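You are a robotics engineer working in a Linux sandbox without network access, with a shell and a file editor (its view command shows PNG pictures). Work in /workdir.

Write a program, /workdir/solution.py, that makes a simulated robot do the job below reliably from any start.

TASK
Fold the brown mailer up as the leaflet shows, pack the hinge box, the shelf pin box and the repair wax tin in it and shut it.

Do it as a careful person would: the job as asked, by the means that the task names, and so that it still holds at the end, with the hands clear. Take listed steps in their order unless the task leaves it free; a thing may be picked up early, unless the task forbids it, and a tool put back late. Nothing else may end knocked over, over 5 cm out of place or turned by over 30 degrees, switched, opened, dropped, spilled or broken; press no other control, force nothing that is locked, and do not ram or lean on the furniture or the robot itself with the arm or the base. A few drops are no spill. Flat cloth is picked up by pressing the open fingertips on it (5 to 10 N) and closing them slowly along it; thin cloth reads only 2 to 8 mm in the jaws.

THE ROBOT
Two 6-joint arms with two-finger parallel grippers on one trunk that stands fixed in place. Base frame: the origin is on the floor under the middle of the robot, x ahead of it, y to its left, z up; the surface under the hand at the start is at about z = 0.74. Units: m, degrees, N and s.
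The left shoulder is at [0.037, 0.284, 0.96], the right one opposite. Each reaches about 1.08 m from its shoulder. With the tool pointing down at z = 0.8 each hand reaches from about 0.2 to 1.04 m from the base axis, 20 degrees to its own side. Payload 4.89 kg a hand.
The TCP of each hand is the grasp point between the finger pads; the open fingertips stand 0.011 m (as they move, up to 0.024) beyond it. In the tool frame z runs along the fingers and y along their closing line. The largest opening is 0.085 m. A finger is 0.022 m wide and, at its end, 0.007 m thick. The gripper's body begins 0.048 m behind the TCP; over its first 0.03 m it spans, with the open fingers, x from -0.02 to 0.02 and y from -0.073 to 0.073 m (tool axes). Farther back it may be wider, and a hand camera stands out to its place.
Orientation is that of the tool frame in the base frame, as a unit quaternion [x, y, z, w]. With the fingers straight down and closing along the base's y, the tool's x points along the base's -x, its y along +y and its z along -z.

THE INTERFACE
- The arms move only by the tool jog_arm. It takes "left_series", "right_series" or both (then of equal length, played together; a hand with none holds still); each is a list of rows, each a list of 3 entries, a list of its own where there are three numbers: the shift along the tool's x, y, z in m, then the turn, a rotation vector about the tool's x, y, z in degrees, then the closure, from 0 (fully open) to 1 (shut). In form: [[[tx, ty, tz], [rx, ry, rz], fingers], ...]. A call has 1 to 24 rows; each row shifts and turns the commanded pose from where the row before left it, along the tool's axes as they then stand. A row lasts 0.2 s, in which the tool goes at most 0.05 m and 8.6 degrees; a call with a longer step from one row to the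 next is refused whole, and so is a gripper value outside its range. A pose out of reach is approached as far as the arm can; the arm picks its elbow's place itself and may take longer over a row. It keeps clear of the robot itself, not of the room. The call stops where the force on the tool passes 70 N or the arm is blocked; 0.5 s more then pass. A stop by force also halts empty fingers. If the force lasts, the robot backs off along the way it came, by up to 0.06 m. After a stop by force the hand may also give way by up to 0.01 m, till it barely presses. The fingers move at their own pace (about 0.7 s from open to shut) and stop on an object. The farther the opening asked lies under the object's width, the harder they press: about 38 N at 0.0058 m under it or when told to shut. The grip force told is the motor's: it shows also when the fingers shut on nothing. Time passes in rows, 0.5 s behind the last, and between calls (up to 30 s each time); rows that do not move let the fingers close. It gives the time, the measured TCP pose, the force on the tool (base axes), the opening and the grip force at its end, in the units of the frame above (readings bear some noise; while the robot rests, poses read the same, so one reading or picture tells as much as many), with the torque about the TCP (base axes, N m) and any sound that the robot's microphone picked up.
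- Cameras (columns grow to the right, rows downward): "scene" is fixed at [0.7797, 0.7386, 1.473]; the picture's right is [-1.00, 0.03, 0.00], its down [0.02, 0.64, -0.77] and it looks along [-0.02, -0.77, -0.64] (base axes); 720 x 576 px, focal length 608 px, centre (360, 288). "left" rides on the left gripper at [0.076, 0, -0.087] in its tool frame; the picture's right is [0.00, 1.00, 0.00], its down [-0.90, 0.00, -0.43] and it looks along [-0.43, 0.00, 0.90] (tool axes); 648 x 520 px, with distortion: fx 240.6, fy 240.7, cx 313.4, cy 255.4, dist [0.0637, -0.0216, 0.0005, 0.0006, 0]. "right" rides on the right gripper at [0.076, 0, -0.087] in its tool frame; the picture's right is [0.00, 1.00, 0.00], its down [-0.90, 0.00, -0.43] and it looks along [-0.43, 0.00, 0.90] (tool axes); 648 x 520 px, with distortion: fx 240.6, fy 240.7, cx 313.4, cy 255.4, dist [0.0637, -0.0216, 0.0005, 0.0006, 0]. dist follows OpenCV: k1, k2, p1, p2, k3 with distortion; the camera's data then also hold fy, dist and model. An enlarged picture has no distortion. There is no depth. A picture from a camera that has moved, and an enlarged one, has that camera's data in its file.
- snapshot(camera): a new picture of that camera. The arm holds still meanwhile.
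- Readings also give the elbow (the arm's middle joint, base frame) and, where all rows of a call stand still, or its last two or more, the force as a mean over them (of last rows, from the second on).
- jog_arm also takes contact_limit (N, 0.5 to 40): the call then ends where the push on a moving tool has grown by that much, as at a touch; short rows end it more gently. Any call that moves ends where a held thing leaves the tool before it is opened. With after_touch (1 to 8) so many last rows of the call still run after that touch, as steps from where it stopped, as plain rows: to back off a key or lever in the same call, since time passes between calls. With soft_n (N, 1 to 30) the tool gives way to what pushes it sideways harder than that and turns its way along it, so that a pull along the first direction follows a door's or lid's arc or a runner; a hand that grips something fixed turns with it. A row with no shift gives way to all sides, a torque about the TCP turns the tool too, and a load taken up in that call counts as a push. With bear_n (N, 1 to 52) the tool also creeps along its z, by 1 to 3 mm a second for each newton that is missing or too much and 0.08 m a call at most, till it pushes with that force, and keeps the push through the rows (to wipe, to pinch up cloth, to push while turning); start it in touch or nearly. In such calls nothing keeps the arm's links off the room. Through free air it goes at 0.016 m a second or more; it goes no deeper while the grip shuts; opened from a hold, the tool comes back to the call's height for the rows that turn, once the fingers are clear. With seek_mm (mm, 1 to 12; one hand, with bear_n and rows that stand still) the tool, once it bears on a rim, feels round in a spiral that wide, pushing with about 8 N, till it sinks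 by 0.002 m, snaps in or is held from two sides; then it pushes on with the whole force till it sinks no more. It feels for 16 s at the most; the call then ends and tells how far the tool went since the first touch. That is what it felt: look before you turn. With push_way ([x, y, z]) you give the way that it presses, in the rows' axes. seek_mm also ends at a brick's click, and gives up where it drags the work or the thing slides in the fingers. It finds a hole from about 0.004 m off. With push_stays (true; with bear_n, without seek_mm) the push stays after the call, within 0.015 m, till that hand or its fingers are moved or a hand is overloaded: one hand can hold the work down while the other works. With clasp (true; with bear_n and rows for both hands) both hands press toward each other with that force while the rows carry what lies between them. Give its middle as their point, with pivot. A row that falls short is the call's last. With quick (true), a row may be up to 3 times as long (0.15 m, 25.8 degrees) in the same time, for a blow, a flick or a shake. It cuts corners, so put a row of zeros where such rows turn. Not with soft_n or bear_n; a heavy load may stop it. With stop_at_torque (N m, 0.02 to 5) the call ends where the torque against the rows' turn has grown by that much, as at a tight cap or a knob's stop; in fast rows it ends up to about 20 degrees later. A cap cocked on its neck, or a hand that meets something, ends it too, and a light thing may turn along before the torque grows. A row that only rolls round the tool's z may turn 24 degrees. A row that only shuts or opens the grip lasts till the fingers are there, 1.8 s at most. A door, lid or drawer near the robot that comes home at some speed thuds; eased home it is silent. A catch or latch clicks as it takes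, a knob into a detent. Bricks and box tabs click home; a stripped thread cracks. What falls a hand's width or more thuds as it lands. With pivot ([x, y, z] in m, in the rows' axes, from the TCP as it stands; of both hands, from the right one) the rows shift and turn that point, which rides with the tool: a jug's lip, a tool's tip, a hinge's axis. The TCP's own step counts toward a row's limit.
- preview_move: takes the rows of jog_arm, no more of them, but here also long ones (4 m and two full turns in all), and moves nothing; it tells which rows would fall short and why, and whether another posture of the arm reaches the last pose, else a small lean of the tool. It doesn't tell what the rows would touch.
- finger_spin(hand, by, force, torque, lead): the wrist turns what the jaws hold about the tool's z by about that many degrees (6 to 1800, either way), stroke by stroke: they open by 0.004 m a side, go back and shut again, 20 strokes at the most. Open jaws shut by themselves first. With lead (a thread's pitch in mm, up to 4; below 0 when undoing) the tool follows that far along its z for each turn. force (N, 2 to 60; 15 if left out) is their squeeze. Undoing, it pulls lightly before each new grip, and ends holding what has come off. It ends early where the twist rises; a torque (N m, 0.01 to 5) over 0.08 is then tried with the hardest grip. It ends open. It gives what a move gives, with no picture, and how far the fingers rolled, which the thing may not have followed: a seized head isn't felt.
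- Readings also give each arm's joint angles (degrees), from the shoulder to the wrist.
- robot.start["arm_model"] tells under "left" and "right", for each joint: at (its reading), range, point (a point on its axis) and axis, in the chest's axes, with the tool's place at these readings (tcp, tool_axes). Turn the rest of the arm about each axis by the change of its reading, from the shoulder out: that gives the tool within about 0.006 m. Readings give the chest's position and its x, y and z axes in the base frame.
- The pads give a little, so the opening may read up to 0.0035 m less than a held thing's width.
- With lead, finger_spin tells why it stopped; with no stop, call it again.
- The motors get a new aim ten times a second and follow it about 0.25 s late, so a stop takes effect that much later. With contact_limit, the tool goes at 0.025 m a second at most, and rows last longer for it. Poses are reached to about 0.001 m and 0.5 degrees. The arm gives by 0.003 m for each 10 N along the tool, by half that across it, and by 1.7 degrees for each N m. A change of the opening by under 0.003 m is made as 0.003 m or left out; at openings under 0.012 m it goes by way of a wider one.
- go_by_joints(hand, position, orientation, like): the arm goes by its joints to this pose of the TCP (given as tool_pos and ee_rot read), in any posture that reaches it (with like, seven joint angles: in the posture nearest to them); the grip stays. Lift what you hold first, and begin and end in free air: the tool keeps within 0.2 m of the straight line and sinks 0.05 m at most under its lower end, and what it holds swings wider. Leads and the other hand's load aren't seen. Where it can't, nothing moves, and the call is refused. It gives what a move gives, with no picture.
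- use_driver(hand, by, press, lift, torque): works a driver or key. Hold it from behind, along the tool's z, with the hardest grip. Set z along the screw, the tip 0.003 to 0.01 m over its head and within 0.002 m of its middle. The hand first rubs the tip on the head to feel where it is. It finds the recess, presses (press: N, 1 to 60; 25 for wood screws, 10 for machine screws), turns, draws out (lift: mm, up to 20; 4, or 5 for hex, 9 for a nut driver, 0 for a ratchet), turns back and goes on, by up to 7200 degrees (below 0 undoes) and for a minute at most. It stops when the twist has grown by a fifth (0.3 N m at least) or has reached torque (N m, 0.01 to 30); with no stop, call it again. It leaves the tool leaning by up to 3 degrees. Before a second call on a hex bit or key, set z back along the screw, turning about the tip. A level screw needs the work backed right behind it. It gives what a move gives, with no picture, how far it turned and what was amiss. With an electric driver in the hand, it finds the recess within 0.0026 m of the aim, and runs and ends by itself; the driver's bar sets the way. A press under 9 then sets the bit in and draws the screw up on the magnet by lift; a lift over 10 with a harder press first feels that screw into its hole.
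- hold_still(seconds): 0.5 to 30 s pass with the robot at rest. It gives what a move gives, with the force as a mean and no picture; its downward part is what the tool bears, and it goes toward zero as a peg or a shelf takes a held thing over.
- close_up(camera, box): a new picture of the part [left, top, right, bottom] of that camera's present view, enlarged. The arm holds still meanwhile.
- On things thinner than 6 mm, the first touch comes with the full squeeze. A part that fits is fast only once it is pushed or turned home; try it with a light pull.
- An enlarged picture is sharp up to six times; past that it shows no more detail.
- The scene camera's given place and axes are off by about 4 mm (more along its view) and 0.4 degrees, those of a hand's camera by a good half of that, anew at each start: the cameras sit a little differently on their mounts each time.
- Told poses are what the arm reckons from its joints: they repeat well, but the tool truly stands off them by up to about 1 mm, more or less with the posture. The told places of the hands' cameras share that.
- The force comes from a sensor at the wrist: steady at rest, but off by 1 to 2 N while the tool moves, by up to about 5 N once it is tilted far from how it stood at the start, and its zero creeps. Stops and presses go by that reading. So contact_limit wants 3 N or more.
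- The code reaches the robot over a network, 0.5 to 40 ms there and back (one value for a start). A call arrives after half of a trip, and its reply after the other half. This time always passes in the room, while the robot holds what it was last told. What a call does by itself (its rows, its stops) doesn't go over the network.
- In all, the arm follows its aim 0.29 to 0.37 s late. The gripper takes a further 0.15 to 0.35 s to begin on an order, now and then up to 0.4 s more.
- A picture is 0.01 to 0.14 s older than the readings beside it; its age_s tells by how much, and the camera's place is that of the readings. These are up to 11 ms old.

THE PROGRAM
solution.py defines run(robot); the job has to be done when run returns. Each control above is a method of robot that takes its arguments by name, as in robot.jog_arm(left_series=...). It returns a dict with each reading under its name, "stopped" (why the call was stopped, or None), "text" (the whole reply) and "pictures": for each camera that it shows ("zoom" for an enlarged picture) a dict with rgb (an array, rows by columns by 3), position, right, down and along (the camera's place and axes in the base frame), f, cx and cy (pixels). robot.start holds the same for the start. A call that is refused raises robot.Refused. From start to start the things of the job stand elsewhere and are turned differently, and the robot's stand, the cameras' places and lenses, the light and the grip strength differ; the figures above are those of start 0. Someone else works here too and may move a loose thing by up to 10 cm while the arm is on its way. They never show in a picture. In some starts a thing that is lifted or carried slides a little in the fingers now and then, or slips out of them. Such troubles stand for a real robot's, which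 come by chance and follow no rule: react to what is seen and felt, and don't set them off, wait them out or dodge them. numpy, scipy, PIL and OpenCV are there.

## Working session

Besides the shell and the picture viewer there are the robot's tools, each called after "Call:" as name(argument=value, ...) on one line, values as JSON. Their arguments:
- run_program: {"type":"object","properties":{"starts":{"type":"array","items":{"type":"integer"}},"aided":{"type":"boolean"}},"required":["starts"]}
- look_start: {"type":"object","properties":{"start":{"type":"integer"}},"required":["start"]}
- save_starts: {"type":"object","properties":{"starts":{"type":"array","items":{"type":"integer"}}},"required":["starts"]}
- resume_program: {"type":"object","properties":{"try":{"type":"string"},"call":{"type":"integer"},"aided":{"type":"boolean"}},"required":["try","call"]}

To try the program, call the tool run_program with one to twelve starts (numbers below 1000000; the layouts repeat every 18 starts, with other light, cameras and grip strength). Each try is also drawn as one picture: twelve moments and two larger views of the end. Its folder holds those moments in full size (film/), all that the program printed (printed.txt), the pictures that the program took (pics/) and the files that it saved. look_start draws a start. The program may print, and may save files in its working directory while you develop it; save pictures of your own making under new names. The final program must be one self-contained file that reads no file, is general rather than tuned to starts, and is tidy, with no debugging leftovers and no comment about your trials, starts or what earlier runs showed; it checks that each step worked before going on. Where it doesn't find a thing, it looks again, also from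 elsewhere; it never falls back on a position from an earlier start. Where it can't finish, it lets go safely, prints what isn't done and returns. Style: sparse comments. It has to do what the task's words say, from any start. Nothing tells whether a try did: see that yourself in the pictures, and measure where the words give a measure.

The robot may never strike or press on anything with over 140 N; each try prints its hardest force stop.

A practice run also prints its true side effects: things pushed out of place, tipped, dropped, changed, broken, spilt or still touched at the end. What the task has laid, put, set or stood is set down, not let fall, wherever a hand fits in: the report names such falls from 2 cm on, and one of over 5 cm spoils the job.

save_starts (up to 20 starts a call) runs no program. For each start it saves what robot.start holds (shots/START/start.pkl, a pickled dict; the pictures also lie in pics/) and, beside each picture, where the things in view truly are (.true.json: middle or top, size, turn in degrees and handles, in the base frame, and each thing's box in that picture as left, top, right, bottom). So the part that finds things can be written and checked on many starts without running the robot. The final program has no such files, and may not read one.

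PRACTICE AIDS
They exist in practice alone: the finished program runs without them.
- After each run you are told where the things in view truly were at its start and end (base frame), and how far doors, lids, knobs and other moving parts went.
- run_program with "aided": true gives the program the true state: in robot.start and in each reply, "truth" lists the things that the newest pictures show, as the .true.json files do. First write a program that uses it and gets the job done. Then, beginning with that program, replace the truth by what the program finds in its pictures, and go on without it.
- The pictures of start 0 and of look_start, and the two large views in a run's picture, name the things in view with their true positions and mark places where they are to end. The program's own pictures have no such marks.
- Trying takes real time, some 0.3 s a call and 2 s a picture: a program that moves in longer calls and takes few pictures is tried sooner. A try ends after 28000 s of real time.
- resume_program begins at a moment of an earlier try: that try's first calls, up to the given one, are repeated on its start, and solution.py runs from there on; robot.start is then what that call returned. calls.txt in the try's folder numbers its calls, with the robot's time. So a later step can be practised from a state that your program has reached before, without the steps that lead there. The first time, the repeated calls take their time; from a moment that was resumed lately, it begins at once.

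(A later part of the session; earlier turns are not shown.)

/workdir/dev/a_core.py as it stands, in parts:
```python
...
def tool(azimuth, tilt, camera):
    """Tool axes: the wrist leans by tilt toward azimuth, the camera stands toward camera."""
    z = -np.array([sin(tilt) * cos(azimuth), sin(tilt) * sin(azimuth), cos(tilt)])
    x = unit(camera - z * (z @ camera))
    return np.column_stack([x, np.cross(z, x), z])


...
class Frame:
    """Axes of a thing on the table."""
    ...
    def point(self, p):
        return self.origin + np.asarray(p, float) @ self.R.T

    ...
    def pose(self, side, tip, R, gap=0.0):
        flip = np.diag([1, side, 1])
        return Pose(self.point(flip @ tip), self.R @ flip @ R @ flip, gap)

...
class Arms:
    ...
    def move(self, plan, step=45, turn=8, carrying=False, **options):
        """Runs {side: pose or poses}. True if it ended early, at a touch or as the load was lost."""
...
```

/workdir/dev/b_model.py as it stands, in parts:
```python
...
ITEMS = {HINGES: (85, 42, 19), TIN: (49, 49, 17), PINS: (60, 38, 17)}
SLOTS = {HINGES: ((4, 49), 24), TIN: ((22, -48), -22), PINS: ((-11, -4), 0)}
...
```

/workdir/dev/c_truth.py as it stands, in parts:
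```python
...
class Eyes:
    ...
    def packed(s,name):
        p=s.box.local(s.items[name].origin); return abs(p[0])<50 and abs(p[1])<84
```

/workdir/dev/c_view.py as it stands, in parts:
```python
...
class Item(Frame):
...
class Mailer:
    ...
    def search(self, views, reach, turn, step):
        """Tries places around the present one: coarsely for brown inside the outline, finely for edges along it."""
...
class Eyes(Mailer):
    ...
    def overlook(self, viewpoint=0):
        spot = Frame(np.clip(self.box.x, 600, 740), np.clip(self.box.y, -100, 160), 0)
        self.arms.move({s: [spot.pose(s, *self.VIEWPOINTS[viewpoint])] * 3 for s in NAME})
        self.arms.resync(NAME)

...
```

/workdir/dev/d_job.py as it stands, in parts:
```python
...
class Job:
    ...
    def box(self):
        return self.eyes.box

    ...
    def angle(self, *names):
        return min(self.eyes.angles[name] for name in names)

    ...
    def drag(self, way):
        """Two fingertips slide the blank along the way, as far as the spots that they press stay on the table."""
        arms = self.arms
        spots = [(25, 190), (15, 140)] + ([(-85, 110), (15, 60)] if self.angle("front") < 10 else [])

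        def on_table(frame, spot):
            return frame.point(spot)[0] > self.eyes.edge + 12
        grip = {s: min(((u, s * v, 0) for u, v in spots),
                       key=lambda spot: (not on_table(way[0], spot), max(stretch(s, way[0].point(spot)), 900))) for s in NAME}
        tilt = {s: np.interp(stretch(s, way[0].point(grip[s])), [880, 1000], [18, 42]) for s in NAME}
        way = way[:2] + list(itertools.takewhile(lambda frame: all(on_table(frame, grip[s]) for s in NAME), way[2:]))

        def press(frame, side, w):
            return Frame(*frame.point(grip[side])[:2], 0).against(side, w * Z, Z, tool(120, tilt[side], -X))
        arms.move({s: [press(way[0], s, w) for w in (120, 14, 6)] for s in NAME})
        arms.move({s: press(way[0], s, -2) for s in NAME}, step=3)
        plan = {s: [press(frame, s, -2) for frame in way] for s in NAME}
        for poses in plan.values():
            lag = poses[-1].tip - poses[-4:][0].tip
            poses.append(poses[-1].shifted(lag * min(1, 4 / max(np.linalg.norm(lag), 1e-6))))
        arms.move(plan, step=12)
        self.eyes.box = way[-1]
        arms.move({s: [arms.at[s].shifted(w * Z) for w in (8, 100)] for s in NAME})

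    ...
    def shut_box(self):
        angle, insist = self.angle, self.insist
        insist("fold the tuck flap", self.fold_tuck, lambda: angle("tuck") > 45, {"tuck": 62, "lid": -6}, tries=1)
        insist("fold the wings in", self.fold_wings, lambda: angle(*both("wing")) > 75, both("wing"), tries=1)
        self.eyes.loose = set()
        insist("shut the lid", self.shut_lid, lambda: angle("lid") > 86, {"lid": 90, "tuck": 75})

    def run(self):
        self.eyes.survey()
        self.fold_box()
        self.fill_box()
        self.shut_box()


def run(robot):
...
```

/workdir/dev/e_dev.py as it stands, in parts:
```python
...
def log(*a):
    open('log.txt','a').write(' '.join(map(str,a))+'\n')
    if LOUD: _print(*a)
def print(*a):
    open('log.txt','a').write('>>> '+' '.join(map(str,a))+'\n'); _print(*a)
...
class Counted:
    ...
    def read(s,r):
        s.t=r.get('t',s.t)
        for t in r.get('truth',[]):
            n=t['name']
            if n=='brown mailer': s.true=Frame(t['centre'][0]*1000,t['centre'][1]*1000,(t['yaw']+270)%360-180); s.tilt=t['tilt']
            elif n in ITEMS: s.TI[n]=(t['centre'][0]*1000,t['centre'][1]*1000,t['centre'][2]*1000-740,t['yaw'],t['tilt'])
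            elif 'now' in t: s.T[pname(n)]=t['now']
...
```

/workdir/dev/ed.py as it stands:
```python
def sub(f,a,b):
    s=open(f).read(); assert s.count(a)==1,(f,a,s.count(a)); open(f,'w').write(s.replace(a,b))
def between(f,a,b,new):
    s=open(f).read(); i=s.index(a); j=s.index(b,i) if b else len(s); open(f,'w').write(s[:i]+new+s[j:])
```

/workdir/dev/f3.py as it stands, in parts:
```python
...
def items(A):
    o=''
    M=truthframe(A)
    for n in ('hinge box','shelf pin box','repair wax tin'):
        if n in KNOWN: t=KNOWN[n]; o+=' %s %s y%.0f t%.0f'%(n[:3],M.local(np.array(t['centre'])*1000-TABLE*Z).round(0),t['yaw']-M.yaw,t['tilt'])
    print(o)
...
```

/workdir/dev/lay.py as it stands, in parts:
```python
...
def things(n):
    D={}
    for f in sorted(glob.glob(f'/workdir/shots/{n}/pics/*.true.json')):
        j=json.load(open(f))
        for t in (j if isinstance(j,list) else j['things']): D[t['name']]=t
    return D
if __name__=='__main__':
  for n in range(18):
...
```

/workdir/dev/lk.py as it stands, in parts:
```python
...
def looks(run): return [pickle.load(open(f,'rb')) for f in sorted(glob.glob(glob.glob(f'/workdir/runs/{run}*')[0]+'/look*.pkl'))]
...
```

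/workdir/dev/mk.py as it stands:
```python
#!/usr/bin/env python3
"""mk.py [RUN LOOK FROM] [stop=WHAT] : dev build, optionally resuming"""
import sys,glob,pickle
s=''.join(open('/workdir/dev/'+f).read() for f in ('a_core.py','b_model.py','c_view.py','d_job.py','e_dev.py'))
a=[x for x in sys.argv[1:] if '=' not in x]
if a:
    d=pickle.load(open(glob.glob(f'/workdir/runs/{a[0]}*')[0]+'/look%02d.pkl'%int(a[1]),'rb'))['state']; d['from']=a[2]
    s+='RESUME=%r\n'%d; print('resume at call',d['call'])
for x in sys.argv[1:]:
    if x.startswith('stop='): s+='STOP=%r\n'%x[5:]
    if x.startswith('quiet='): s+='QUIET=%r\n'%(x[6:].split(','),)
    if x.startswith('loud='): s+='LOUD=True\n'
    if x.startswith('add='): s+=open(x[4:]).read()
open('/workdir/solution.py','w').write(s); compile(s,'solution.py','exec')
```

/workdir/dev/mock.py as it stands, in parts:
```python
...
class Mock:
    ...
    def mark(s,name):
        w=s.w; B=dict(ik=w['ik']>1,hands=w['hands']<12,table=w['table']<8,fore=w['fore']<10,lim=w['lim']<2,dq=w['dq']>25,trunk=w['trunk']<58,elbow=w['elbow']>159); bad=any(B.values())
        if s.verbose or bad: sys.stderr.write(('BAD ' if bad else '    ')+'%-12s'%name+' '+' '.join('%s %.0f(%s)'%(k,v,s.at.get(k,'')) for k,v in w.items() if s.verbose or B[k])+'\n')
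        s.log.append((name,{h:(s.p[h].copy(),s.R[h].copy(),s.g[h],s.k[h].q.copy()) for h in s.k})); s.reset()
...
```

Call:
run_program(starts=[0,3,5,6,9,16], aided=true)

```text
start 0: the program crashed; ended at 235 s after 95 calls; force stops 0; side effects: none; picture: runs/041_start0/film.png
truly, at the start (base frame, m): brown mailer middle [0.694, -0.069, 0.741], turned -90.0 degrees; hinge box middle [0.736, -0.416, 0.749], turned -179.0 degrees; brown mailer inside top [0.698, -0.069, 0.743], turned -90.0 degrees; shelf pin box middle [0.815, -0.347, 0.748], turned -83.0 degrees; repair wax tin middle [0.722, 0.277, 0.748], turned -57.0 degrees; brown mailer left inner wall middle [0.695, 0.131, 0.741], turned to 0.0 degrees (shut 90.0, open 0.0); brown mailer left wall top middle [0.695, 0.095, 0.741], turned to 0.0 degrees (shut 90.0, open 0.0); brown mailer left outer wall middle [0.695, 0.058, 0.741], turned to -0.0 degrees (shut 90.0, open 0.0); brown mailer left front ear middle [0.608, 0.045, 0.741], turned to -0.0 degrees (shut 90.0, open 0.0); brown mailer left back ear middle [0.781, 0.045, 0.741], turned to 0.0 degrees (shut 90.0, open 0.0); brown mailer front wall middle [0.607, -0.069, 0.741], turned to -0.0 degrees (shut 90.0, open 0.0); brown mailer right inner wall middle [0.694, -0.269, 0.741], turned to 0.0 degrees (shut 90.0, open 0.0); brown mailer left lid wing middle [0.868, 0.038, 0.741], turned to 0.0 degrees (shut 90.0, open 0.0); brown mailer right wall top middle [0.694, -0.233, 0.741], turned to 0.0 degrees (shut 90.0, open 0.0); brown mailer back wall middle [0.782, -0.069, 0.741], turned to -0.0 degrees (shut 90.0, open 0.0); brown mailer right outer wall middle [0.694, -0.196, 0.741], turned to -0.0 degrees (shut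 90.0, open 0.0)
truly, at the end (base frame, m): brown mailer middle [0.621, -0.028, 0.741], turned -91.0 degrees; hinge box middle [0.736, -0.416, 0.749], turned -179.0 degrees; brown mailer inside top [0.625, -0.028, 0.743], turned -91.0 degrees; shelf pin box middle [0.815, -0.347, 0.748], turned -83.0 degrees; repair wax tin middle [0.722, 0.277, 0.748], turned -57.0 degrees; brown mailer right lid wing middle [0.676, -0.136, 0.86], turned to 0.9 degrees (shut 90.0, open 0.0); brown mailer left lid wing middle [0.682, 0.078, 0.86], turned to 0.4 degrees (shut 90.0, open 0.0); brown mailer left inner wall middle [0.626, 0.172, 0.742], turned to 0.0 degrees (shut 90.0, open 0.0); brown mailer right inner wall middle [0.616, -0.228, 0.742], turned to 0.0 degrees (shut 90.0, open 0.0); brown mailer left wall top middle [0.625, 0.136, 0.742], turned to 0.1 degrees (shut 90.0, open 0.0); brown mailer right wall top middle [0.617, -0.191, 0.742], turned to -0.0 degrees (shut 90.0, open 0.0); brown mailer left front ear middle [0.593, 0.062, 0.774], turned to 93.7 degrees (shut 90.0, open 0.0); brown mailer right front ear middle [0.589, -0.117, 0.774], turned to 89.3 degrees (shut 90.0, open 0.0); brown mailer left outer wall middle [0.624, 0.099, 0.742], turned to 0.0 degrees (shut 90.0, open 0.0); brown mailer left back ear middle [0.652, 0.064, 0.773], turned to 83.1 degrees (shut 90.0, open 0.0); brown mailer right outer wall middle [0.618, -0.155, 0.742], turned to 0.0 degrees (shut 90.0, open 0.0)
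truly, parts that move: brown mailer left inner wall turns from 90 (shut) to 0 (open) degrees: 0 at the start, 0 to 0.1 on the way, 0 at the end; brown mailer left wall top turns from 90 (shut) to 0 (open) degrees: 0 at the start, -0.1 to 0.1 on the way, 0.1 at the end; brown mailer left outer wall turns from 90 (shut) to 0 (open) degrees: -0 at the start, -0 to -0 on the way, 0 at the end; brown mailer left front ear turns from 90 (shut) to 0 (open) degrees: -0 at the start, -73.3 to 164.6 on the way, 93.7 at the end; brown mailer left back ear turns from 90 (shut) to 0 (open) degrees: 0 at the start, -72.3 to 147.2 on the way, 83.1 at the end; brown mailer front wall turns from 90 (shut) to 0 (open) degrees: -0 at the start, -1.4 to 159.6 on the way, 89.6 at the end; brown mailer right inner wall turns from 90 (shut) to 0 (open) degrees: 0 at the start, 0 to 0 on the way, 0 at the end; brown mailer left lid wing turns from 90 (shut) to 0 (open) degrees: 0 at the start, 0 to 0.4 on the way, 0.4 at the end
Traceback (most recent call last):
  File "solution.py", line 1149, in run
    job.run()
    ~~~~~~~^^
  File "solution.py", line 1141, in run
    self.fold_box()
    ~~~~~~~~~~~~~^^
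  File "solution.py", line 1117, in fold_box
    insist("raise the side walls", self.outer_walls, lambda: angle(*both("outer")) > 27, both("outer", 38), overhang=22)
    ~~~~~~^^^^^^^^^^^^^^^^^^^^^^^^^^^^^^^^^^^^^^^^^^^^^^^^^^^^^^^^^^^^^^^^^^^^^^^^^^^^^^^^^^^^^^^^^^^^^^^^^^^^^^^^^^^^^^
  File "solution.py", line 1246, in insist
    try: super().insist(what,*a,**k)
         ~~~~~~~~~~~~~~^^^^^^^^^^^^^
  File "solution.py", line 684, in insist
    self.bring_to_edge(overhang)
    ~~~~~~~~~~~~~~~~~~^^^^^^^^^^
  File "solution.py", line 698, in bring_to_edge
    self.insist("bring the blank to the table's edge", lambda _: self.drag(self.plan_drag(overhang)), placed, tries=6)
    ~~~~~~~~~~~^^^^^^^^^^^^^^^^^^^^^^^^^^^^^^^^^^^^^^^^^^^^^^^^^^^^^^^^^^^^^^^^^^^^^^^^^^^^^^^^^^^^^^^^^^^^^^^^^^^^^^^
  File "solution.py", line 1246, in insist
    try: super().insist(what,*a,**k)
         ~~~~~~~~~~~~~~^^^^^^^^^^^^^
  File "solution.py", line 686, in insist
    act(attempt)
    ~~~^^^^^^^^^
  File "solution.py", line 698, in <lambda>
    self.insist("bring the blank to the table's edge", lambda _: self.drag(self.plan_drag(overhang)), placed, tries=6)
                                                                 ~~~~~~~~~^^^^^^^^^^^^^^^^^^^^^^^^^^
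  File "solution.py", line 720, in drag
    spots = [(25, 190), (15, 140)] + [(-85, 110), (15, 60)] * (self.angle("front") < 10)
                                     ~~~~~~~~~~~~~~~~~~~~~~~^~~~~~~~~~~~~~~~~~~~~~~~~~~~
TypeError: can't multiply sequence by non-int of type 'numpy.bool'

start 3: the program crashed; ended at 254 s after 103 calls; force stops 0; side effects: none; picture: runs/041_start3/film.png
truly, at the start (base frame, m): brown mailer middle [0.765, 0.082, 0.741], turned -56.0 degrees; hinge box middle [0.722, -0.293, 0.749], turned 91.0 degrees; brown mailer inside top [0.768, 0.085, 0.743], turned -56.0 degrees; shelf pin box middle [0.833, -0.335, 0.748], turned -65.0 degrees; repair wax tin middle [0.726, 0.361, 0.748], turned -69.0 degrees; brown mailer left inner wall middle [0.653, 0.248, 0.741], turned to 0.0 degrees (shut 90.0, open 0.0); brown mailer left wall top middle [0.673, 0.218, 0.741], turned to 0.0 degrees (shut 90.0, open 0.0); brown mailer left outer wall middle [0.694, 0.188, 0.741], turned to -0.0 degrees (shut 90.0, open 0.0); brown mailer left front ear middle [0.63, 0.129, 0.741], turned to -0.0 degrees (shut 90.0, open 0.0); brown mailer left back ear middle [0.773, 0.225, 0.741], turned to 0.0 degrees (shut 90.0, open 0.0); brown mailer right front ear middle [0.757, -0.06, 0.741], turned to -0.0 degrees (shut 90.0, open 0.0); brown mailer left lid wing middle [0.849, 0.268, 0.741], turned to 0.0 degrees (shut 90.0, open 0.0); brown mailer front wall middle [0.693, 0.034, 0.741], turned to 0.0 degrees (shut 90.0, open 0.0); brown mailer back wall middle [0.838, 0.131, 0.741], turned to -0.0 degrees (shut 90.0, open 0.0); brown mailer right inner wall middle [0.877, -0.083, 0.741], turned to 0.0 degrees (shut 90.0, open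 0.0); brown mailer right wall top middle [0.857, -0.053, 0.741], turned to 0.0 degrees (shut 90.0, open 0.0)
truly, at the end (base frame, m): brown mailer middle [0.623, 0.057, 0.741], turned -90.0 degrees; hinge box middle [0.722, -0.293, 0.749], turned 91.0 degrees; brown mailer inside top [0.627, 0.057, 0.743], turned -90.0 degrees; shelf pin box middle [0.833, -0.335, 0.748], turned -65.0 degrees; repair wax tin middle [0.726, 0.361, 0.748], turned -69.0 degrees; brown mailer right lid wing middle [0.68, -0.05, 0.86], turned to 0.5 degrees (shut 90.0, open 0.0); brown mailer left lid wing middle [0.68, 0.164, 0.86], turned to 0.9 degrees (shut 90.0, open 0.0); brown mailer right inner wall middle [0.623, -0.143, 0.742], turned to 0.0 degrees (shut 90.0, open 0.0); brown mailer left inner wall middle [0.623, 0.257, 0.742], turned to 0.1 degrees (shut 90.0, open 0.0); brown mailer right wall top middle [0.623, -0.107, 0.742], turned to -0.0 degrees (shut 90.0, open 0.0); brown mailer left wall top middle [0.623, 0.221, 0.742], turned to 0.0 degrees (shut 90.0, open 0.0); brown mailer right front ear middle [0.593, -0.034, 0.773], turned to 87.4 degrees (shut 90.0, open 0.0); brown mailer left front ear middle [0.594, 0.146, 0.773], turned to 91.7 degrees (shut 90.0, open 0.0); brown mailer right outer wall middle [0.623, -0.07, 0.742], turned to 0.0 degrees (shut 90.0, open 0.0); brown mailer left outer wall middle [0.623, 0.184, 0.742], turned to 0.0 degrees (shut 90.0, open 0.0); brown mailer right back ear middle [0.651, -0.034, 0.773], turned to 88.4 degrees (shut 90.0, open 0.0)
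truly, parts that move: brown mailer left inner wall turns from 90 (shut) to 0 (open) degrees: 0 at the start, 0 to 0.1 on the way, 0.1 at the end; brown mailer left wall top turns from 90 (shut) to 0 (open) degrees: 0 at the start, -0.1 to 0 on the way, 0 at the end; brown mailer left outer wall turns from 90 (shut) to 0 (open) degrees: -0 at the start, -0 to 0.1 on the way, 0 at the end; brown mailer left front ear turns from 90 (shut) to 0 (open) degrees: -0 at the start, -71.7 to 160.6 on the way, 91.7 at the end; brown mailer left back ear turns from 90 (shut) to 0 (open) degrees: 0 at the start, -70.1 to 152.5 on the way, 86.8 at the end; brown mailer right front ear turns from 90 (shut) to 0 (open) degrees: -0 at the start, -71.7 to 155.1 on the way, 87.4 at the end; brown mailer left lid wing turns from 90 (shut) to 0 (open) degrees: 0 at the start, 0 to 0.9 on the way, 0.9 at the end; brown mailer front wall turns from 90 (shut) to 0 (open) degrees: 0 at the start, -1.5 to 159.1 on the way, 91.5 at the end
Traceback (most recent call last):
  File "solution.py", line 1149, in run
    job.run()
    ~~~~~~~^^
  File "solution.py", line 1141, in run
    self.fold_box()
    ~~~~~~~~~~~~~^^
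  File "solution.py", line 1117, in fold_box
    insist("raise the side walls", self.outer_walls, lambda: angle(*both("outer")) > 27, both("outer", 38), overhang=22)
    ~~~~~~^^^^^^^^^^^^^^^^^^^^^^^^^^^^^^^^^^^^^^^^^^^^^^^^^^^^^^^^^^^^^^^^^^^^^^^^^^^^^^^^^^^^^^^^^^^^^^^^^^^^^^^^^^^^^^
  File "solution.py", line 1246, in insist
    try: super().insist(what,*a,**k)
         ~~~~~~~~~~~~~~^^^^^^^^^^^^^
  File "solution.py", line 684, in insist
    self.bring_to_edge(overhang)
    ~~~~~~~~~~~~~~~~~~^^^^^^^^^^
  File "solution.py", line 698, in bring_to_edge
    self.insist("bring the blank to the table's edge", lambda _: self.drag(self.plan_drag(overhang)), placed, tries=6)
    ~~~~~~~~~~~^^^^^^^^^^^^^^^^^^^^^^^^^^^^^^^^^^^^^^^^^^^^^^^^^^^^^^^^^^^^^^^^^^^^^^^^^^^^^^^^^^^^^^^^^^^^^^^^^^^^^^^
  File "solution.py", line 1246, in insist
    try: super().insist(what,*a,**k)
         ~~~~~~~~~~~~~~^^^^^^^^^^^^^
  File "solution.py", line 686, in insist
    act(attempt)
    ~~~^^^^^^^^^
  File "solution.py", line 698, in <lambda>
    self.insist("bring the blank to the table's edge", lambda _: self.drag(self.plan_drag(overhang)), placed, tries=6)
                                                                 ~~~~~~~~~^^^^^^^^^^^^^^^^^^^^^^^^^^
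  File "solution.py", line 720, in drag
    spots = [(25, 190), (15, 140)] + [(-85, 110), (15, 60)] * (self.angle("front") < 10)
                                     ~~~~~~~~~~~~~~~~~~~~~~~^~~~~~~~~~~~~~~~~~~~~~~~~~~~
TypeError: can't multiply sequence by non-int of type 'numpy.bool'

start 5: the program crashed; ended at 255 s after 103 calls; force stops 0; side effects: none; picture: runs/041_start5/film.png
truly, at the start (base frame, m): brown mailer middle [0.756, 0.064, 0.741], turned -53.0 degrees; hinge box middle [0.722, -0.223, 0.749], turned -93.0 degrees; brown mailer inside top [0.759, 0.067, 0.743], turned -53.0 degrees; shelf pin box middle [0.81, -0.19, 0.748], turned -71.0 degrees; repair wax tin middle [0.772, 0.451, 0.748], turned -87.0 degrees; brown mailer left inner wall middle [0.635, 0.224, 0.741], turned to 0.0 degrees (shut 90.0, open 0.0); brown mailer left wall top middle [0.657, 0.195, 0.741], turned to 0.0 degrees (shut 90.0, open 0.0); brown mailer left outer wall middle [0.679, 0.165, 0.741], turned to -0.0 degrees (shut 90.0, open 0.0); brown mailer left back ear middle [0.756, 0.207, 0.741], turned to 0.0 degrees (shut 90.0, open 0.0); brown mailer left front ear middle [0.619, 0.103, 0.741], turned to -0.0 degrees (shut 90.0, open 0.0); brown mailer left lid wing middle [0.829, 0.254, 0.741], turned to 0.0 degrees (shut 90.0, open 0.0); brown mailer right front ear middle [0.756, -0.078, 0.741], turned to -0.0 degrees (shut 90.0, open 0.0); brown mailer front wall middle [0.687, 0.012, 0.741], turned to 0.0 degrees (shut 90.0, open 0.0); brown mailer back wall middle [0.826, 0.118, 0.741], turned to -0.0 degrees (shut 90.0, open 0.0); brown mailer lid middle [0.894, 0.169, 0.741], turned to -0.0 degrees (shut 90.0, open 0.0); brown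 mailer right outer wall middle [0.833, -0.037, 0.741], turned to -0.0 degrees (shut 90.0, open 0.0)
truly, at the end (base frame, m): brown mailer middle [0.622, 0.068, 0.741], turned -90.0 degrees; hinge box middle [0.722, -0.223, 0.749], turned -93.0 degrees; brown mailer inside top [0.626, 0.068, 0.743], turned -90.0 degrees; shelf pin box middle [0.81, -0.19, 0.748], turned -71.0 degrees; repair wax tin middle [0.772, 0.451, 0.748], turned -87.0 degrees; brown mailer right lid wing middle [0.68, -0.039, 0.86], turned to 0.8 degrees (shut 90.0, open 0.0); brown mailer left lid wing middle [0.681, 0.175, 0.86], turned to 0.9 degrees (shut 90.0, open 0.0); brown mailer right inner wall middle [0.621, -0.132, 0.742], turned to 0.0 degrees (shut 90.0, open 0.0); brown mailer left inner wall middle [0.624, 0.269, 0.742], turned to 0.0 degrees (shut 90.0, open 0.0); brown mailer right wall top middle [0.621, -0.095, 0.742], turned to -0.0 degrees (shut 90.0, open 0.0); brown mailer left wall top middle [0.623, 0.232, 0.742], turned to 0.0 degrees (shut 90.0, open 0.0); brown mailer right front ear middle [0.593, -0.022, 0.773], turned to 88.2 degrees (shut 90.0, open 0.0); brown mailer left front ear middle [0.594, 0.159, 0.773], turned to 89.2 degrees (shut 90.0, open 0.0); brown mailer right outer wall middle [0.622, -0.059, 0.742], turned to 0.0 degrees (shut 90.0, open 0.0); brown mailer left outer wall middle [0.623, 0.195, 0.742], turned to 0.0 degrees (shut 90.0, open 0.0); brown mailer right back ear middle [0.651, -0.022, 0.773], turned to 89.2 degrees (shut 90.0, open 0.0)
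truly, parts that move: brown mailer left inner wall turns from 90 (shut) to 0 (open) degrees: 0 at the start, 0 to 0.1 on the way, 0 at the end; brown mailer left wall top turns from 90 (shut) to 0 (open) degrees: 0 at the start, -0.1 to 0 on the way, 0 at the end; brown mailer left outer wall turns from 90 (shut) to 0 (open) degrees: -0 at the start, -0 to 0.1 on the way, 0 at the end; brown mailer left back ear turns from 90 (shut) to 0 (open) degrees: 0 at the start, -69.2 to 149.8 on the way, 85.4 at the end; brown mailer left front ear turns from 90 (shut) to 0 (open) degrees: -0 at the start, -72.2 to 156.3 on the way, 89.2 at the end; brown mailer left lid wing turns from 90 (shut) to 0 (open) degrees: 0 at the start, 0 to 0.9 on the way, 0.9 at the end; brown mailer right front ear turns from 90 (shut) to 0 (open) degrees: -0 at the start, -72.2 to 154.6 on the way, 88.2 at the end; brown mailer front wall turns from 90 (shut) to 0 (open) degrees: 0 at the start, -1.5 to 159.3 on the way, 91.9 at the end
Traceback (most recent call last):
  File "solution.py", line 1149, in run
    job.run()
    ~~~~~~~^^
  File "solution.py", line 1141, in run
    self.fold_box()
    ~~~~~~~~~~~~~^^
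  File "solution.py", line 1117, in fold_box
    insist("raise the side walls", self.outer_walls, lambda: angle(*both("outer")) > 27, both("outer", 38), overhang=22)
    ~~~~~~^^^^^^^^^^^^^^^^^^^^^^^^^^^^^^^^^^^^^^^^^^^^^^^^^^^^^^^^^^^^^^^^^^^^^^^^^^^^^^^^^^^^^^^^^^^^^^^^^^^^^^^^^^^^^^
  File "solution.py", line 1246, in insist
    try: super().insist(what,*a,**k)
         ~~~~~~~~~~~~~~^^^^^^^^^^^^^
  File "solution.py", line 684, in insist
    self.bring_to_edge(overhang)
    ~~~~~~~~~~~~~~~~~~^^^^^^^^^^
  File "solution.py", line 698, in bring_to_edge
    self.insist("bring the blank to the table's edge", lambda _: self.drag(self.plan_drag(overhang)), placed, tries=6)
    ~~~~~~~~~~~^^^^^^^^^^^^^^^^^^^^^^^^^^^^^^^^^^^^^^^^^^^^^^^^^^^^^^^^^^^^^^^^^^^^^^^^^^^^^^^^^^^^^^^^^^^^^^^^^^^^^^^
  File "solution.py", line 1246, in insist
    try: super().insist(what,*a,**k)
         ~~~~~~~~~~~~~~^^^^^^^^^^^^^
  File "solution.py", line 686, in insist
    act(attempt)
    ~~~^^^^^^^^^
  File "solution.py", line 698, in <lambda>
    self.insist("bring the blank to the table's edge", lambda _: self.drag(self.plan_drag(overhang)), placed, tries=6)
                                                                 ~~~~~~~~~^^^^^^^^^^^^^^^^^^^^^^^^^^
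  File "solution.py", line 720, in drag
    spots = [(25, 190), (15, 140)] + [(-85, 110), (15, 60)] * (self.angle("front") < 10)
                                     ~~~~~~~~~~~~~~~~~~~~~~~^~~~~~~~~~~~~~~~~~~~~~~~~~~~
TypeError: can't multiply sequence by non-int of type 'numpy.bool'

start 6: the program crashed; ended at 241 s after 96 calls; force stops 0; side effects: none; picture: runs/041_start6/film.png
truly, at the start (base frame, m): brown mailer middle [0.752, 0.025, 0.741], turned -103.0 degrees; hinge box middle [0.727, -0.299, 0.749], turned -26.0 degrees; brown mailer inside top [0.756, 0.024, 0.743], turned -103.0 degrees; shelf pin box middle [0.854, -0.289, 0.748], turned -93.0 degrees; repair wax tin middle [0.772, 0.395, 0.748], turned -70.0 degrees; brown mailer left front ear middle [0.695, 0.156, 0.741], turned to -0.0 degrees (shut 90.0, open 0.0); brown mailer left inner wall middle [0.799, 0.22, 0.741], turned to 0.0 degrees (shut 90.0, open 0.0); brown mailer left wall top middle [0.79, 0.185, 0.741], turned to 0.0 degrees (shut 90.0, open 0.0); brown mailer left outer wall middle [0.782, 0.149, 0.741], turned to -0.0 degrees (shut 90.0, open 0.0); brown mailer right inner wall middle [0.706, -0.17, 0.741], turned to 0.0 degrees (shut 90.0, open 0.0); brown mailer right wall top middle [0.714, -0.134, 0.741], turned to 0.0 degrees (shut 90.0, open 0.0); brown mailer front wall middle [0.667, 0.045, 0.741], turned to 0.0 degrees (shut 90.0, open 0.0); brown mailer left back ear middle [0.862, 0.116, 0.741], turned to 0.0 degrees (shut 90.0, open 0.0); brown mailer right outer wall middle [0.723, -0.098, 0.741], turned to -0.0 degrees (shut 90.0, open 0.0); brown mailer right back ear middle [0.81, -0.106, 0.741], turned to 0.0 degrees (shut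 90.0, open 0.0); brown mailer right front ear middle [0.642, -0.066, 0.741], turned to -0.0 degrees (shut 90.0, open 0.0)
truly, at the end (base frame, m): brown mailer middle [0.623, 0.029, 0.741], turned -91.0 degrees; hinge box middle [0.727, -0.299, 0.749], turned -26.0 degrees; brown mailer inside top [0.627, 0.029, 0.743], turned -91.0 degrees; shelf pin box middle [0.854, -0.289, 0.748], turned -93.0 degrees; repair wax tin middle [0.772, 0.395, 0.748], turned -70.0 degrees; brown mailer right lid wing middle [0.68, -0.079, 0.86], turned to 0.4 degrees (shut 90.0, open 0.0); brown mailer left lid wing middle [0.684, 0.134, 0.86], turned to 0.8 degrees (shut 90.0, open 0.0); brown mailer right inner wall middle [0.619, -0.171, 0.742], turned to 0.0 degrees (shut 90.0, open 0.0); brown mailer left inner wall middle [0.627, 0.229, 0.742], turned to 0.0 degrees (shut 90.0, open 0.0); brown mailer right wall top middle [0.62, -0.135, 0.742], turned to -0.0 degrees (shut 90.0, open 0.0); brown mailer left wall top middle [0.626, 0.193, 0.742], turned to 0.0 degrees (shut 90.0, open 0.0); brown mailer right front ear middle [0.592, -0.061, 0.773], turned to 88.0 degrees (shut 90.0, open 0.0); brown mailer left front ear middle [0.596, 0.119, 0.773], turned to 91.6 degrees (shut 90.0, open 0.0); brown mailer right outer wall middle [0.621, -0.098, 0.742], turned to 0.0 degrees (shut 90.0, open 0.0); brown mailer right back ear middle [0.65, -0.062, 0.773], turned to 88.5 degrees (shut 90.0, open 0.0); brown mailer left outer wall middle [0.626, 0.156, 0.742], turned to 0.0 degrees (shut 90.0, open 0.0)
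truly, parts that move: brown mailer left front ear turns from 90 (shut) to 0 (open) degrees: -0 at the start, -72.7 to 158.5 on the way, 91.6 at the end; brown mailer left inner wall turns from 90 (shut) to 0 (open) degrees: 0 at the start, 0 to 0.1 on the way, 0 at the end; brown mailer left wall top turns from 90 (shut) to 0 (open) degrees: 0 at the start, -0.1 to 0 on the way, 0 at the end; brown mailer left outer wall turns from 90 (shut) to 0 (open) degrees: -0 at the start, -0 to 0.1 on the way, 0 at the end; brown mailer right inner wall turns from 90 (shut) to 0 (open) degrees: 0 at the start, 0 to 0 on the way, 0 at the end; brown mailer right wall top turns from 90 (shut) to 0 (open) degrees: 0 at the start, 0 to 0 on the way, -0 at the end; brown mailer front wall turns from 90 (shut) to 0 (open) degrees: 0 at the start, -1.6 to 159.4 on the way, 91.9 at the end; brown mailer left back ear turns from 90 (shut) to 0 (open) degrees: 0 at the start, -68.8 to 151.2 on the way, 85.7 at the end
Traceback (most recent call last):
  File "solution.py", line 1149, in run
    job.run()
    ~~~~~~~^^
  File "solution.py", line 1141, in run
    self.fold_box()
    ~~~~~~~~~~~~~^^
  File "solution.py", line 1117, in fold_box
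    insist("raise the side walls", self.outer_walls, lambda: angle(*both("outer")) > 27, both("outer", 38), overhang=22)
    ~~~~~~^^^^^^^^^^^^^^^^^^^^^^^^^^^^^^^^^^^^^^^^^^^^^^^^^^^^^^^^^^^^^^^^^^^^^^^^^^^^^^^^^^^^^^^^^^^^^^^^^^^^^^^^^^^^^^
  File "solution.py", line 1246, in insist
    try: super().insist(what,*a,**k)
         ~~~~~~~~~~~~~~^^^^^^^^^^^^^
  File "solution.py", line 684, in insist
    self.bring_to_edge(overhang)
    ~~~~~~~~~~~~~~~~~~^^^^^^^^^^
  File "solution.py", line 698, in bring_to_edge
    self.insist("bring the blank to the table's edge", lambda _: self.drag(self.plan_drag(overhang)), placed, tries=6)
    ~~~~~~~~~~~^^^^^^^^^^^^^^^^^^^^^^^^^^^^^^^^^^^^^^^^^^^^^^^^^^^^^^^^^^^^^^^^^^^^^^^^^^^^^^^^^^^^^^^^^^^^^^^^^^^^^^^
  File "solution.py", line 1246, in insist
    try: super().insist(what,*a,**k)
         ~~~~~~~~~~~~~~^^^^^^^^^^^^^
  File "solution.py", line 686, in insist
    act(attempt)
    ~~~^^^^^^^^^
  File "solution.py", line 698, in <lambda>
    self.insist("bring the blank to the table's edge", lambda _: self.drag(self.plan_drag(overhang)), placed, tries=6)
                                                                 ~~~~~~~~~^^^^^^^^^^^^^^^^^^^^^^^^^^
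  File "solution.py", line 720, in drag
    spots = [(25, 190), (15, 140)] + [(-85, 110), (15, 60)] * (self.angle("front") < 10)
                                     ~~~~~~~~~~~~~~~~~~~~~~~^~~~~~~~~~~~~~~~~~~~~~~~~~~~
TypeError: can't multiply sequence by non-int of type 'numpy.bool'

start 9: the program crashed; ended at 240 s after 96 calls; force stops 0; side effects: none; picture: runs/041_start9/film.png
truly, at the start (base frame, m): brown mailer middle [0.73, 0.034, 0.741], turned -68.0 degrees; hinge box middle [0.7, -0.248, 0.749], turned 155.0 degrees; brown mailer inside top [0.734, 0.036, 0.743], turned -68.0 degrees; shelf pin box middle [0.836, -0.264, 0.748], turned -98.0 degrees; repair wax tin middle [0.723, 0.375, 0.748], turned -58.0 degrees; brown mailer left inner wall middle [0.656, 0.22, 0.741], turned to 0.0 degrees (shut 90.0, open 0.0); brown mailer left wall top middle [0.67, 0.187, 0.741], turned to 0.0 degrees (shut 90.0, open 0.0); brown mailer right front ear middle [0.692, -0.103, 0.741], turned to -0.0 degrees (shut 90.0, open 0.0); brown mailer left outer wall middle [0.683, 0.152, 0.741], turned to -0.0 degrees (shut 90.0, open 0.0); brown mailer left back ear middle [0.768, 0.172, 0.741], turned to 0.0 degrees (shut 90.0, open 0.0); brown mailer left front ear middle [0.608, 0.108, 0.741], turned to -0.0 degrees (shut 90.0, open 0.0); brown mailer front wall middle [0.649, 0.002, 0.741], turned to 0.0 degrees (shut 90.0, open 0.0); brown mailer right wall top middle [0.791, -0.118, 0.741], turned to 0.0 degrees (shut 90.0, open 0.0); brown mailer right inner wall middle [0.804, -0.152, 0.741], turned to 0.0 degrees (shut 90.0, open 0.0); brown mailer right outer wall middle [0.777, -0.084, 0.741], turned to -0.0 degrees (shut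 90.0, open 0.0); brown mailer left lid wing middle [0.852, 0.198, 0.741], turned to 0.0 degrees (shut 90.0, open 0.0)
truly, at the end (base frame, m): brown mailer middle [0.625, 0.05, 0.741], turned -91.0 degrees; hinge box middle [0.7, -0.248, 0.749], turned 155.0 degrees; brown mailer inside top [0.629, 0.05, 0.743], turned -91.0 degrees; shelf pin box middle [0.836, -0.264, 0.748], turned -98.0 degrees; repair wax tin middle [0.723, 0.375, 0.748], turned -58.0 degrees; brown mailer right lid wing middle [0.68, -0.057, 0.86], turned to 1.0 degrees (shut 90.0, open 0.0); brown mailer left lid wing middle [0.682, 0.156, 0.86], turned to 0.9 degrees (shut 90.0, open 0.0); brown mailer right inner wall middle [0.623, -0.15, 0.742], turned to 0.0 degrees (shut 90.0, open 0.0); brown mailer left inner wall middle [0.627, 0.25, 0.742], turned to 0.0 degrees (shut 90.0, open 0.0); brown mailer right wall top middle [0.623, -0.114, 0.742], turned to -0.1 degrees (shut 90.0, open 0.0); brown mailer left wall top middle [0.626, 0.214, 0.742], turned to 0.1 degrees (shut 90.0, open 0.0); brown mailer right front ear middle [0.595, -0.04, 0.773], turned to 89.1 degrees (shut 90.0, open 0.0); brown mailer left front ear middle [0.596, 0.139, 0.773], turned to 92.8 degrees (shut 90.0, open 0.0); brown mailer right outer wall middle [0.624, -0.077, 0.742], turned to 0.0 degrees (shut 90.0, open 0.0); brown mailer left outer wall middle [0.626, 0.177, 0.742], turned to 0.0 degrees (shut 90.0, open 0.0); brown mailer left back ear middle [0.654, 0.142, 0.773], turned to 85.7 degrees (shut 90.0, open 0.0)
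truly, parts that move: brown mailer left inner wall turns from 90 (shut) to 0 (open) degrees: 0 at the start, 0 to 0.1 on the way, 0 at the end; brown mailer left wall top turns from 90 (shut) to 0 (open) degrees: 0 at the start, 0 to 0.1 on the way, 0.1 at the end; brown mailer right front ear turns from 90 (shut) to 0 (open) degrees: -0 at the start, -73.9 to 156.6 on the way, 89.1 at the end; brown mailer left outer wall turns from 90 (shut) to 0 (open) degrees: -0 at the start, -0 to 0.1 on the way, 0 at the end; brown mailer left back ear turns from 90 (shut) to 0 (open) degrees: 0 at the start, -68.2 to 148.8 on the way, 85.7 at the end; brown mailer left front ear turns from 90 (shut) to 0 (open) degrees: -0 at the start, -73.9 to 162.5 on the way, 92.8 at the end; brown mailer front wall turns from 90 (shut) to 0 (open) degrees: 0 at the start, -1.8 to 159.8 on the way, 91.8 at the end; brown mailer right wall top turns from 90 (shut) to 0 (open) degrees: 0 at the start, -0.1 to 0 on the way, -0.1 at the end
Traceback (most recent call last):
  File "solution.py", line 1149, in run
    job.run()
    ~~~~~~~^^
  File "solution.py", line 1141, in run
    self.fold_box()
    ~~~~~~~~~~~~~^^
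  File "solution.py", line 1117, in fold_box
    insist("raise the side walls", self.outer_walls, lambda: angle(*both("outer")) > 27, both("outer", 38), overhang=22)
    ~~~~~~^^^^^^^^^^^^^^^^^^^^^^^^^^^^^^^^^^^^^^^^^^^^^^^^^^^^^^^^^^^^^^^^^^^^^^^^^^^^^^^^^^^^^^^^^^^^^^^^^^^^^^^^^^^^^^
  File "solution.py", line 1246, in insist
    try: super().insist(what,*a,**k)
         ~~~~~~~~~~~~~~^^^^^^^^^^^^^
  File "solution.py", line 684, in insist
    self.bring_to_edge(overhang)
    ~~~~~~~~~~~~~~~~~~^^^^^^^^^^
  File "solution.py", line 698, in bring_to_edge
    self.insist("bring the blank to the table's edge", lambda _: self.drag(self.plan_drag(overhang)), placed, tries=6)
    ~~~~~~~~~~~^^^^^^^^^^^^^^^^^^^^^^^^^^^^^^^^^^^^^^^^^^^^^^^^^^^^^^^^^^^^^^^^^^^^^^^^^^^^^^^^^^^^^^^^^^^^^^^^^^^^^^^
  File "solution.py", line 1246, in insist
    try: super().insist(what,*a,**k)
         ~~~~~~~~~~~~~~^^^^^^^^^^^^^
  File "solution.py", line 686, in insist
    act(attempt)
    ~~~^^^^^^^^^
  File "solution.py", line 698, in <lambda>
    self.insist("bring the blank to the table's edge", lambda _: self.drag(self.plan_drag(overhang)), placed, tries=6)
                                                                 ~~~~~~~~~^^^^^^^^^^^^^^^^^^^^^^^^^^
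  File "solution.py", line 720, in drag
    spots = [(25, 190), (15, 140)] + [(-85, 110), (15, 60)] * (self.angle("front") < 10)
                                     ~~~~~~~~~~~~~~~~~~~~~~~^~~~~~~~~~~~~~~~~~~~~~~~~~~~
TypeError: can't multiply sequence by non-int of type 'numpy.bool'

start 16: the program crashed; ended at 274 s after 110 calls; force stops 0; side effects: none; picture: runs/041_start16/film.png
truly, at the start (base frame, m): brown mailer middle [0.804, 0.219, 0.741], turned -37.0 degrees; hinge box middle [0.721, -0.233, 0.749], turned -145.0 degrees; brown mailer inside top [0.806, 0.223, 0.743], turned -37.0 degrees; shelf pin box middle [0.876, -0.173, 0.748], turned -84.0 degrees; repair wax tin middle [0.789, 0.508, 0.748], turned -94.0 degrees; brown mailer left inner wall middle [0.643, 0.339, 0.741], turned to 0.0 degrees (shut 90.0, open 0.0); brown mailer left wall top middle [0.672, 0.317, 0.741], turned to 0.0 degrees (shut 90.0, open 0.0); brown mailer left outer wall middle [0.702, 0.295, 0.741], turned to -0.0 degrees (shut 90.0, open 0.0); brown mailer left front ear middle [0.661, 0.218, 0.741], turned to -0.0 degrees (shut 90.0, open 0.0); brown mailer left back ear middle [0.764, 0.356, 0.741], turned to 0.0 degrees (shut 90.0, open 0.0); brown mailer front wall middle [0.752, 0.149, 0.741], turned to 0.0 degrees (shut 90.0, open 0.0); brown mailer left lid wing middle [0.822, 0.422, 0.741], turned to 0.0 degrees (shut 90.0, open 0.0)
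truly, at the end (base frame, m): brown mailer middle [0.676, 0.065, 0.741], turned -91.0 degrees; hinge box middle [0.721, -0.233, 0.749], turned -145.0 degrees; brown mailer inside top [0.68, 0.065, 0.743], turned -91.0 degrees; shelf pin box middle [0.876, -0.173, 0.748], turned -84.0 degrees; repair wax tin middle [0.789, 0.508, 0.748], turned -94.0 degrees; brown mailer right lid wing middle [0.735, -0.043, 0.86], turned to 0.8 degrees (shut 90.0, open 0.0); brown mailer left lid wing middle [0.737, 0.171, 0.86], turned to 0.8 degrees (shut 90.0, open 0.0); brown mailer right inner wall middle [0.674, -0.136, 0.742], turned to 0.0 degrees (shut 90.0, open 0.0); brown mailer left inner wall middle [0.678, 0.265, 0.742], turned to 0.0 degrees (shut 90.0, open 0.0); brown mailer right wall top middle [0.674, -0.099, 0.742], turned to -0.0 degrees (shut 90.0, open 0.0); brown mailer left wall top middle [0.677, 0.228, 0.742], turned to 0.1 degrees (shut 90.0, open 0.0); brown mailer right front ear middle [0.646, -0.026, 0.773], turned to 87.2 degrees (shut 90.0, open 0.0); brown mailer left front ear middle [0.648, 0.154, 0.773], turned to 91.8 degrees (shut 90.0, open 0.0); brown mailer right outer wall middle [0.675, -0.062, 0.742], turned to 0.0 degrees (shut 90.0, open 0.0); brown mailer left outer wall middle [0.677, 0.192, 0.742], turned to 0.0 degrees (shut 90.0, open 0.0); brown mailer right back ear middle [0.704, -0.026, 0.773], turned to 88.3 degrees (shut 90.0, open 0.0)
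truly, parts that move: brown mailer left inner wall turns from 90 (shut) to 0 (open) degrees: 0 at the start, 0 to 0.1 on the way, 0 at the end; brown mailer left wall top turns from 90 (shut) to 0 (open) degrees: 0 at the start, -0.1 to 0.1 on the way, 0.1 at the end; brown mailer left outer wall turns from 90 (shut) to 0 (open) degrees: -0 at the start, -0 to 0.1 on the way, 0 at the end; brown mailer left front ear turns from 90 (shut) to 0 (open) degrees: -0 at the start, -74.7 to 160.3 on the way, 91.8 at the end; brown mailer left back ear turns from 90 (shut) to 0 (open) degrees: 0 at the start, -69.4 to 149 on the way, 84.7 at the end; brown mailer front wall turns from 90 (shut) to 0 (open) degrees: 0 at the start, -1.7 to 160.1 on the way, 92.1 at the end; brown mailer left lid wing turns from 90 (shut) to 0 (open) degrees: 0 at the start, 0 to 0.9 on the way, 0.8 at the end; brown mailer back wall turns from 90 (shut) to 0 (open) degrees: -0 at the start, -0.5 to 158.4 on the way, 91.3 at the end
Traceback (most recent call last):
  File "solution.py", line 1149, in run
    job.run()
    ~~~~~~~^^
  File "solution.py", line 1141, in run
    self.fold_box()
    ~~~~~~~~~~~~~^^
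  File "solution.py", line 1117, in fold_box
    insist("raise the side walls", self.outer_walls, lambda: angle(*both("outer")) > 27, both("outer", 38), overhang=22)
    ~~~~~~^^^^^^^^^^^^^^^^^^^^^^^^^^^^^^^^^^^^^^^^^^^^^^^^^^^^^^^^^^^^^^^^^^^^^^^^^^^^^^^^^^^^^^^^^^^^^^^^^^^^^^^^^^^^^^
  File "solution.py", line 1246, in insist
    try: super().insist(what,*a,**k)
         ~~~~~~~~~~~~~~^^^^^^^^^^^^^
  File "solution.py", line 684, in insist
    self.bring_to_edge(overhang)
    ~~~~~~~~~~~~~~~~~~^^^^^^^^^^
  File "solution.py", line 698, in bring_to_edge
    self.insist("bring the blank to the table's edge", lambda _: self.drag(self.plan_drag(overhang)), placed, tries=6)
    ~~~~~~~~~~~^^^^^^^^^^^^^^^^^^^^^^^^^^^^^^^^^^^^^^^^^^^^^^^^^^^^^^^^^^^^^^^^^^^^^^^^^^^^^^^^^^^^^^^^^^^^^^^^^^^^^^^
  File "solution.py", line 1246, in insist
    try: super().insist(what,*a,**k)
         ~~~~~~~~~~~~~~^^^^^^^^^^^^^
  File "solution.py", line 686, in insist
    act(attempt)
    ~~~^^^^^^^^^
  File "solution.py", line 698, in <lambda>
    self.insist("bring the blank to the table's edge", lambda _: self.drag(self.plan_drag(overhang)), placed, tries=6)
                                                                 ~~~~~~~~~^^^^^^^^^^^^^^^^^^^^^^^^^^
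  File "solution.py", line 720, in drag
    spots = [(25, 190), (15, 140)] + [(-85, 110), (15, 60)] * (self.angle("front") < 10)
                                     ~~~~~~~~~~~~~~~~~~~~~~~^~~~~~~~~~~~~~~~~~~~~~~~~~~~
TypeError: can't multiply sequence by non-int of type 'numpy.bool'
```

```bash
cd /workdir/dev; python3 - <<'E'
from ed import *
sub('d_job.py','''[(25, 190), (15, 140)] + [(-85, 110), (15, 60)] * (self.angle("front") < 10)''','''[(25, 190), (15, 140)] + ([(-85, 110), (15, 60)] if self.angle("front") < 10 else [])''')
E
cat > smoke.py <<'E'
"""smoke.py [retry] starts... : motion code against the IK mock, with made-up vision"""
import sys,types,numpy as np,mock,lay
src=''.join(open(f).read() for f in ('a_core.py','b_model.py','c_view.py','d_job.py'))
def build():
    m=types.ModuleType('sol'); exec(compile(src,'sol','exec'),m.__dict__); return m
def go(n,retry=False,edge=None,shift=(0,0),ishift={},verbose=False):
    m=build(); D=lay.things(n); b=D['brown mailer']; edge=edge or (636 if n==16 else 585); R=mock.Mock(edge,0,n,verbose=verbose); f=np.float64; seen=set()
    _r=R.reply
    def reply():
        r=_r()
        for h in('left','right'):
            if 0.03<r[h+'_width']<0.05: r[h+'_width']+=0.003
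        return r
    R.reply=reply
    class Eyes(m.Eyes):
        def note(s,t): pass
        def view(s,side): return None
        def survey(s):
            s.box=m.Frame(f(b['centre'][0]*1000+shift[0]),f(b['centre'][1]*1000+shift[1]),f((b['yaw']+270)%360-180)); s.edge=f(edge); s.angles={k:f(0) for k in s.angles}
            for v in (1,2,3,0): s.overlook(v)
            s.true={k:m.Item(D[k]['centre'][0]*1000+ishift.get(k,(0,0))[0],D[k]['centre'][1]*1000+ishift.get(k,(0,0))[1],D[k]['yaw'],m.ITEMS[k]) for k in m.ITEMS if k in D}; s.items=dict(s.true); R.mark('survey')
        def find_items(s,views):
            s.items.update(s.true); return set(s.true)
        def in_hand(s,side,name,grip): s.held=name; return f(0.5)
        def look(s,moved,ok=None):
            s.overlook(); R.mark(' '.join(moved)[:24] or 'look'); key=tuple(moved.items()); first=retry and key not in seen; seen.add(key)
            for k,v in moved.items(): s.angles[k]=f(v if v<=0 or not first else v*(.75 if k in('back','front') else .45))
            if moved.get('back')==94 and not first: s.angles['back']=f(94)
            if retry and 'right back ear' in moved: s.angles['back']=s.angles['front']=f(82)
            if getattr(s,'held',None):
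                (u,v),_=m.SLOTS[s.held]; p=s.box.point((u-12*retry,v*(1+.25*retry),0)); s.packed[s.held]=s.true[s.held]=m.Item(p[0],p[1],s.box.yaw,m.ITEMS[s.held]); s.held=None
            if s.filling:
                side=1 if s.box.y>0 else -1; s.arms.move({side:[s.box.pose(side,(-15,90,160),m.tool(90,12,-m.Y),30)]*3}); s.overlook(); R.mark('inside')
    m.Eyes=Eyes; sh=m.Job.shove
    def shove(s,side,item,spot,goal,*a,**k):
        sh(s,side,item,spot,goal,*a,**k); R.mark('shove'); E=s.eyes
        for nm,i in list(E.true.items()):
            if i is item:
                E.true[nm]=m.Item(goal[0],goal[1],i.yaw,i.size); sys.stderr.write('  shoved %s by %s\n'%(nm,np.round(goal-item.origin)))
                if nm in E.packed: E.packed[nm]=E.true[nm]
    m.Job.shove=shove
    sys.stderr.write('--- %d\n'%n); m.run(R); R.mark('end')
if __name__=='__main__':
    for a in sys.argv[1:]:
        if a.isdigit(): go(int(a),'retry' in sys.argv)
E
timeout 550 python3 smoke.py 16 5 0 2>&1 | cut -c1-200; timeout 200 python3 smoke.py retry 12 2>&1 | cut -c1-200
```

```text
--- 16
--- 5
--- 0
The mailer is folded, packed and shut.
The mailer is folded, packed and shut.
The mailer is folded, packed and shut.
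--- 12
Not done: could not raise the back wall.
```

```bash
cd /workdir/dev; sed -i "s/if retry and 'right back ear' in moved:/if retry and moved.get('right back ear')==88:/" smoke.py; sed -i 's/{"tuck": 62, "lid": -6}, tries=1)/{"tuck": 62, "lid": -6}, tries=2)/; s/both("wing"), tries=1)/both("wing"), tries=2)/' d_job.py; timeout 300 python3 smoke.py retry 12 15 2>&1 | cut -c1-200; cat > q.py <<'E'
from smoke import *
go(8,ishift={'shelf pin box':(95,20),'hinge box':(-20,95),'repair wax tin':(-30,-95)})
go(12,ishift={'shelf pin box':(-32,0)},shift=(60,-70))
go(16,shift=(50,60))
E
timeout 270 python3 q.py 2>&1 | cut -c1-200
```

```text
--- 12
  shoved hinge box by [ 12. -12.   0.]
  shoved repair wax tin by [12. 12.  0.]
  shoved shelf pin box by [12.  1.  0.]
--- 15
  shoved hinge box by [ 12. -12.   0.]
  shoved repair wax tin by [12. 12.  0.]
  shoved shelf pin box by [12.  1.  0.]
The mailer is folded, packed and shut.
The mailer is folded, packed and shut.
--- 8
  shoved shelf pin box by [-80.   0.   0.]
--- 12
  shoved hinge box by [-40.   0.   0.]
--- 16
The mailer is folded, packed and shut.
The mailer is folded, packed and shut.
The mailer is folded, packed and shut.
```

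```bash
cd /workdir/dev; ./mk.py; cat > sm.py <<'E'
#!/usr/bin/env python3
"""short summary of runs: program prints, odd lines, last state"""
import sys,glob,re
for r in sys.argv[1:]:
  for d in sorted(glob.glob(f'/workdir/runs/{r}*')):
    L=open(d+'/log.txt').read().splitlines(); looks=[l for l in L if l.startswith('[')]
    print('==',d.split('/')[-1],len(looks),'looks',sum(l.count('click') for l in L),'clicks |',looks[-1][:90])
    for l in L:
        if l.startswith('>>>') or '!call' in l or ' err' in l or 'shoved' in l or 'thud' in l or re.search(r'\] c\d+ t\d+ [46]v',l) and 'pack' not in l: print('    ',l[:170])
    print('    ',[l for l in L if 'inside:' in l][-1:], [l.strip()[:60] for l in L if 'shut:' in l or 'vee:' in l])
E
chmod +x sm.py
```

```text
(no output)
```

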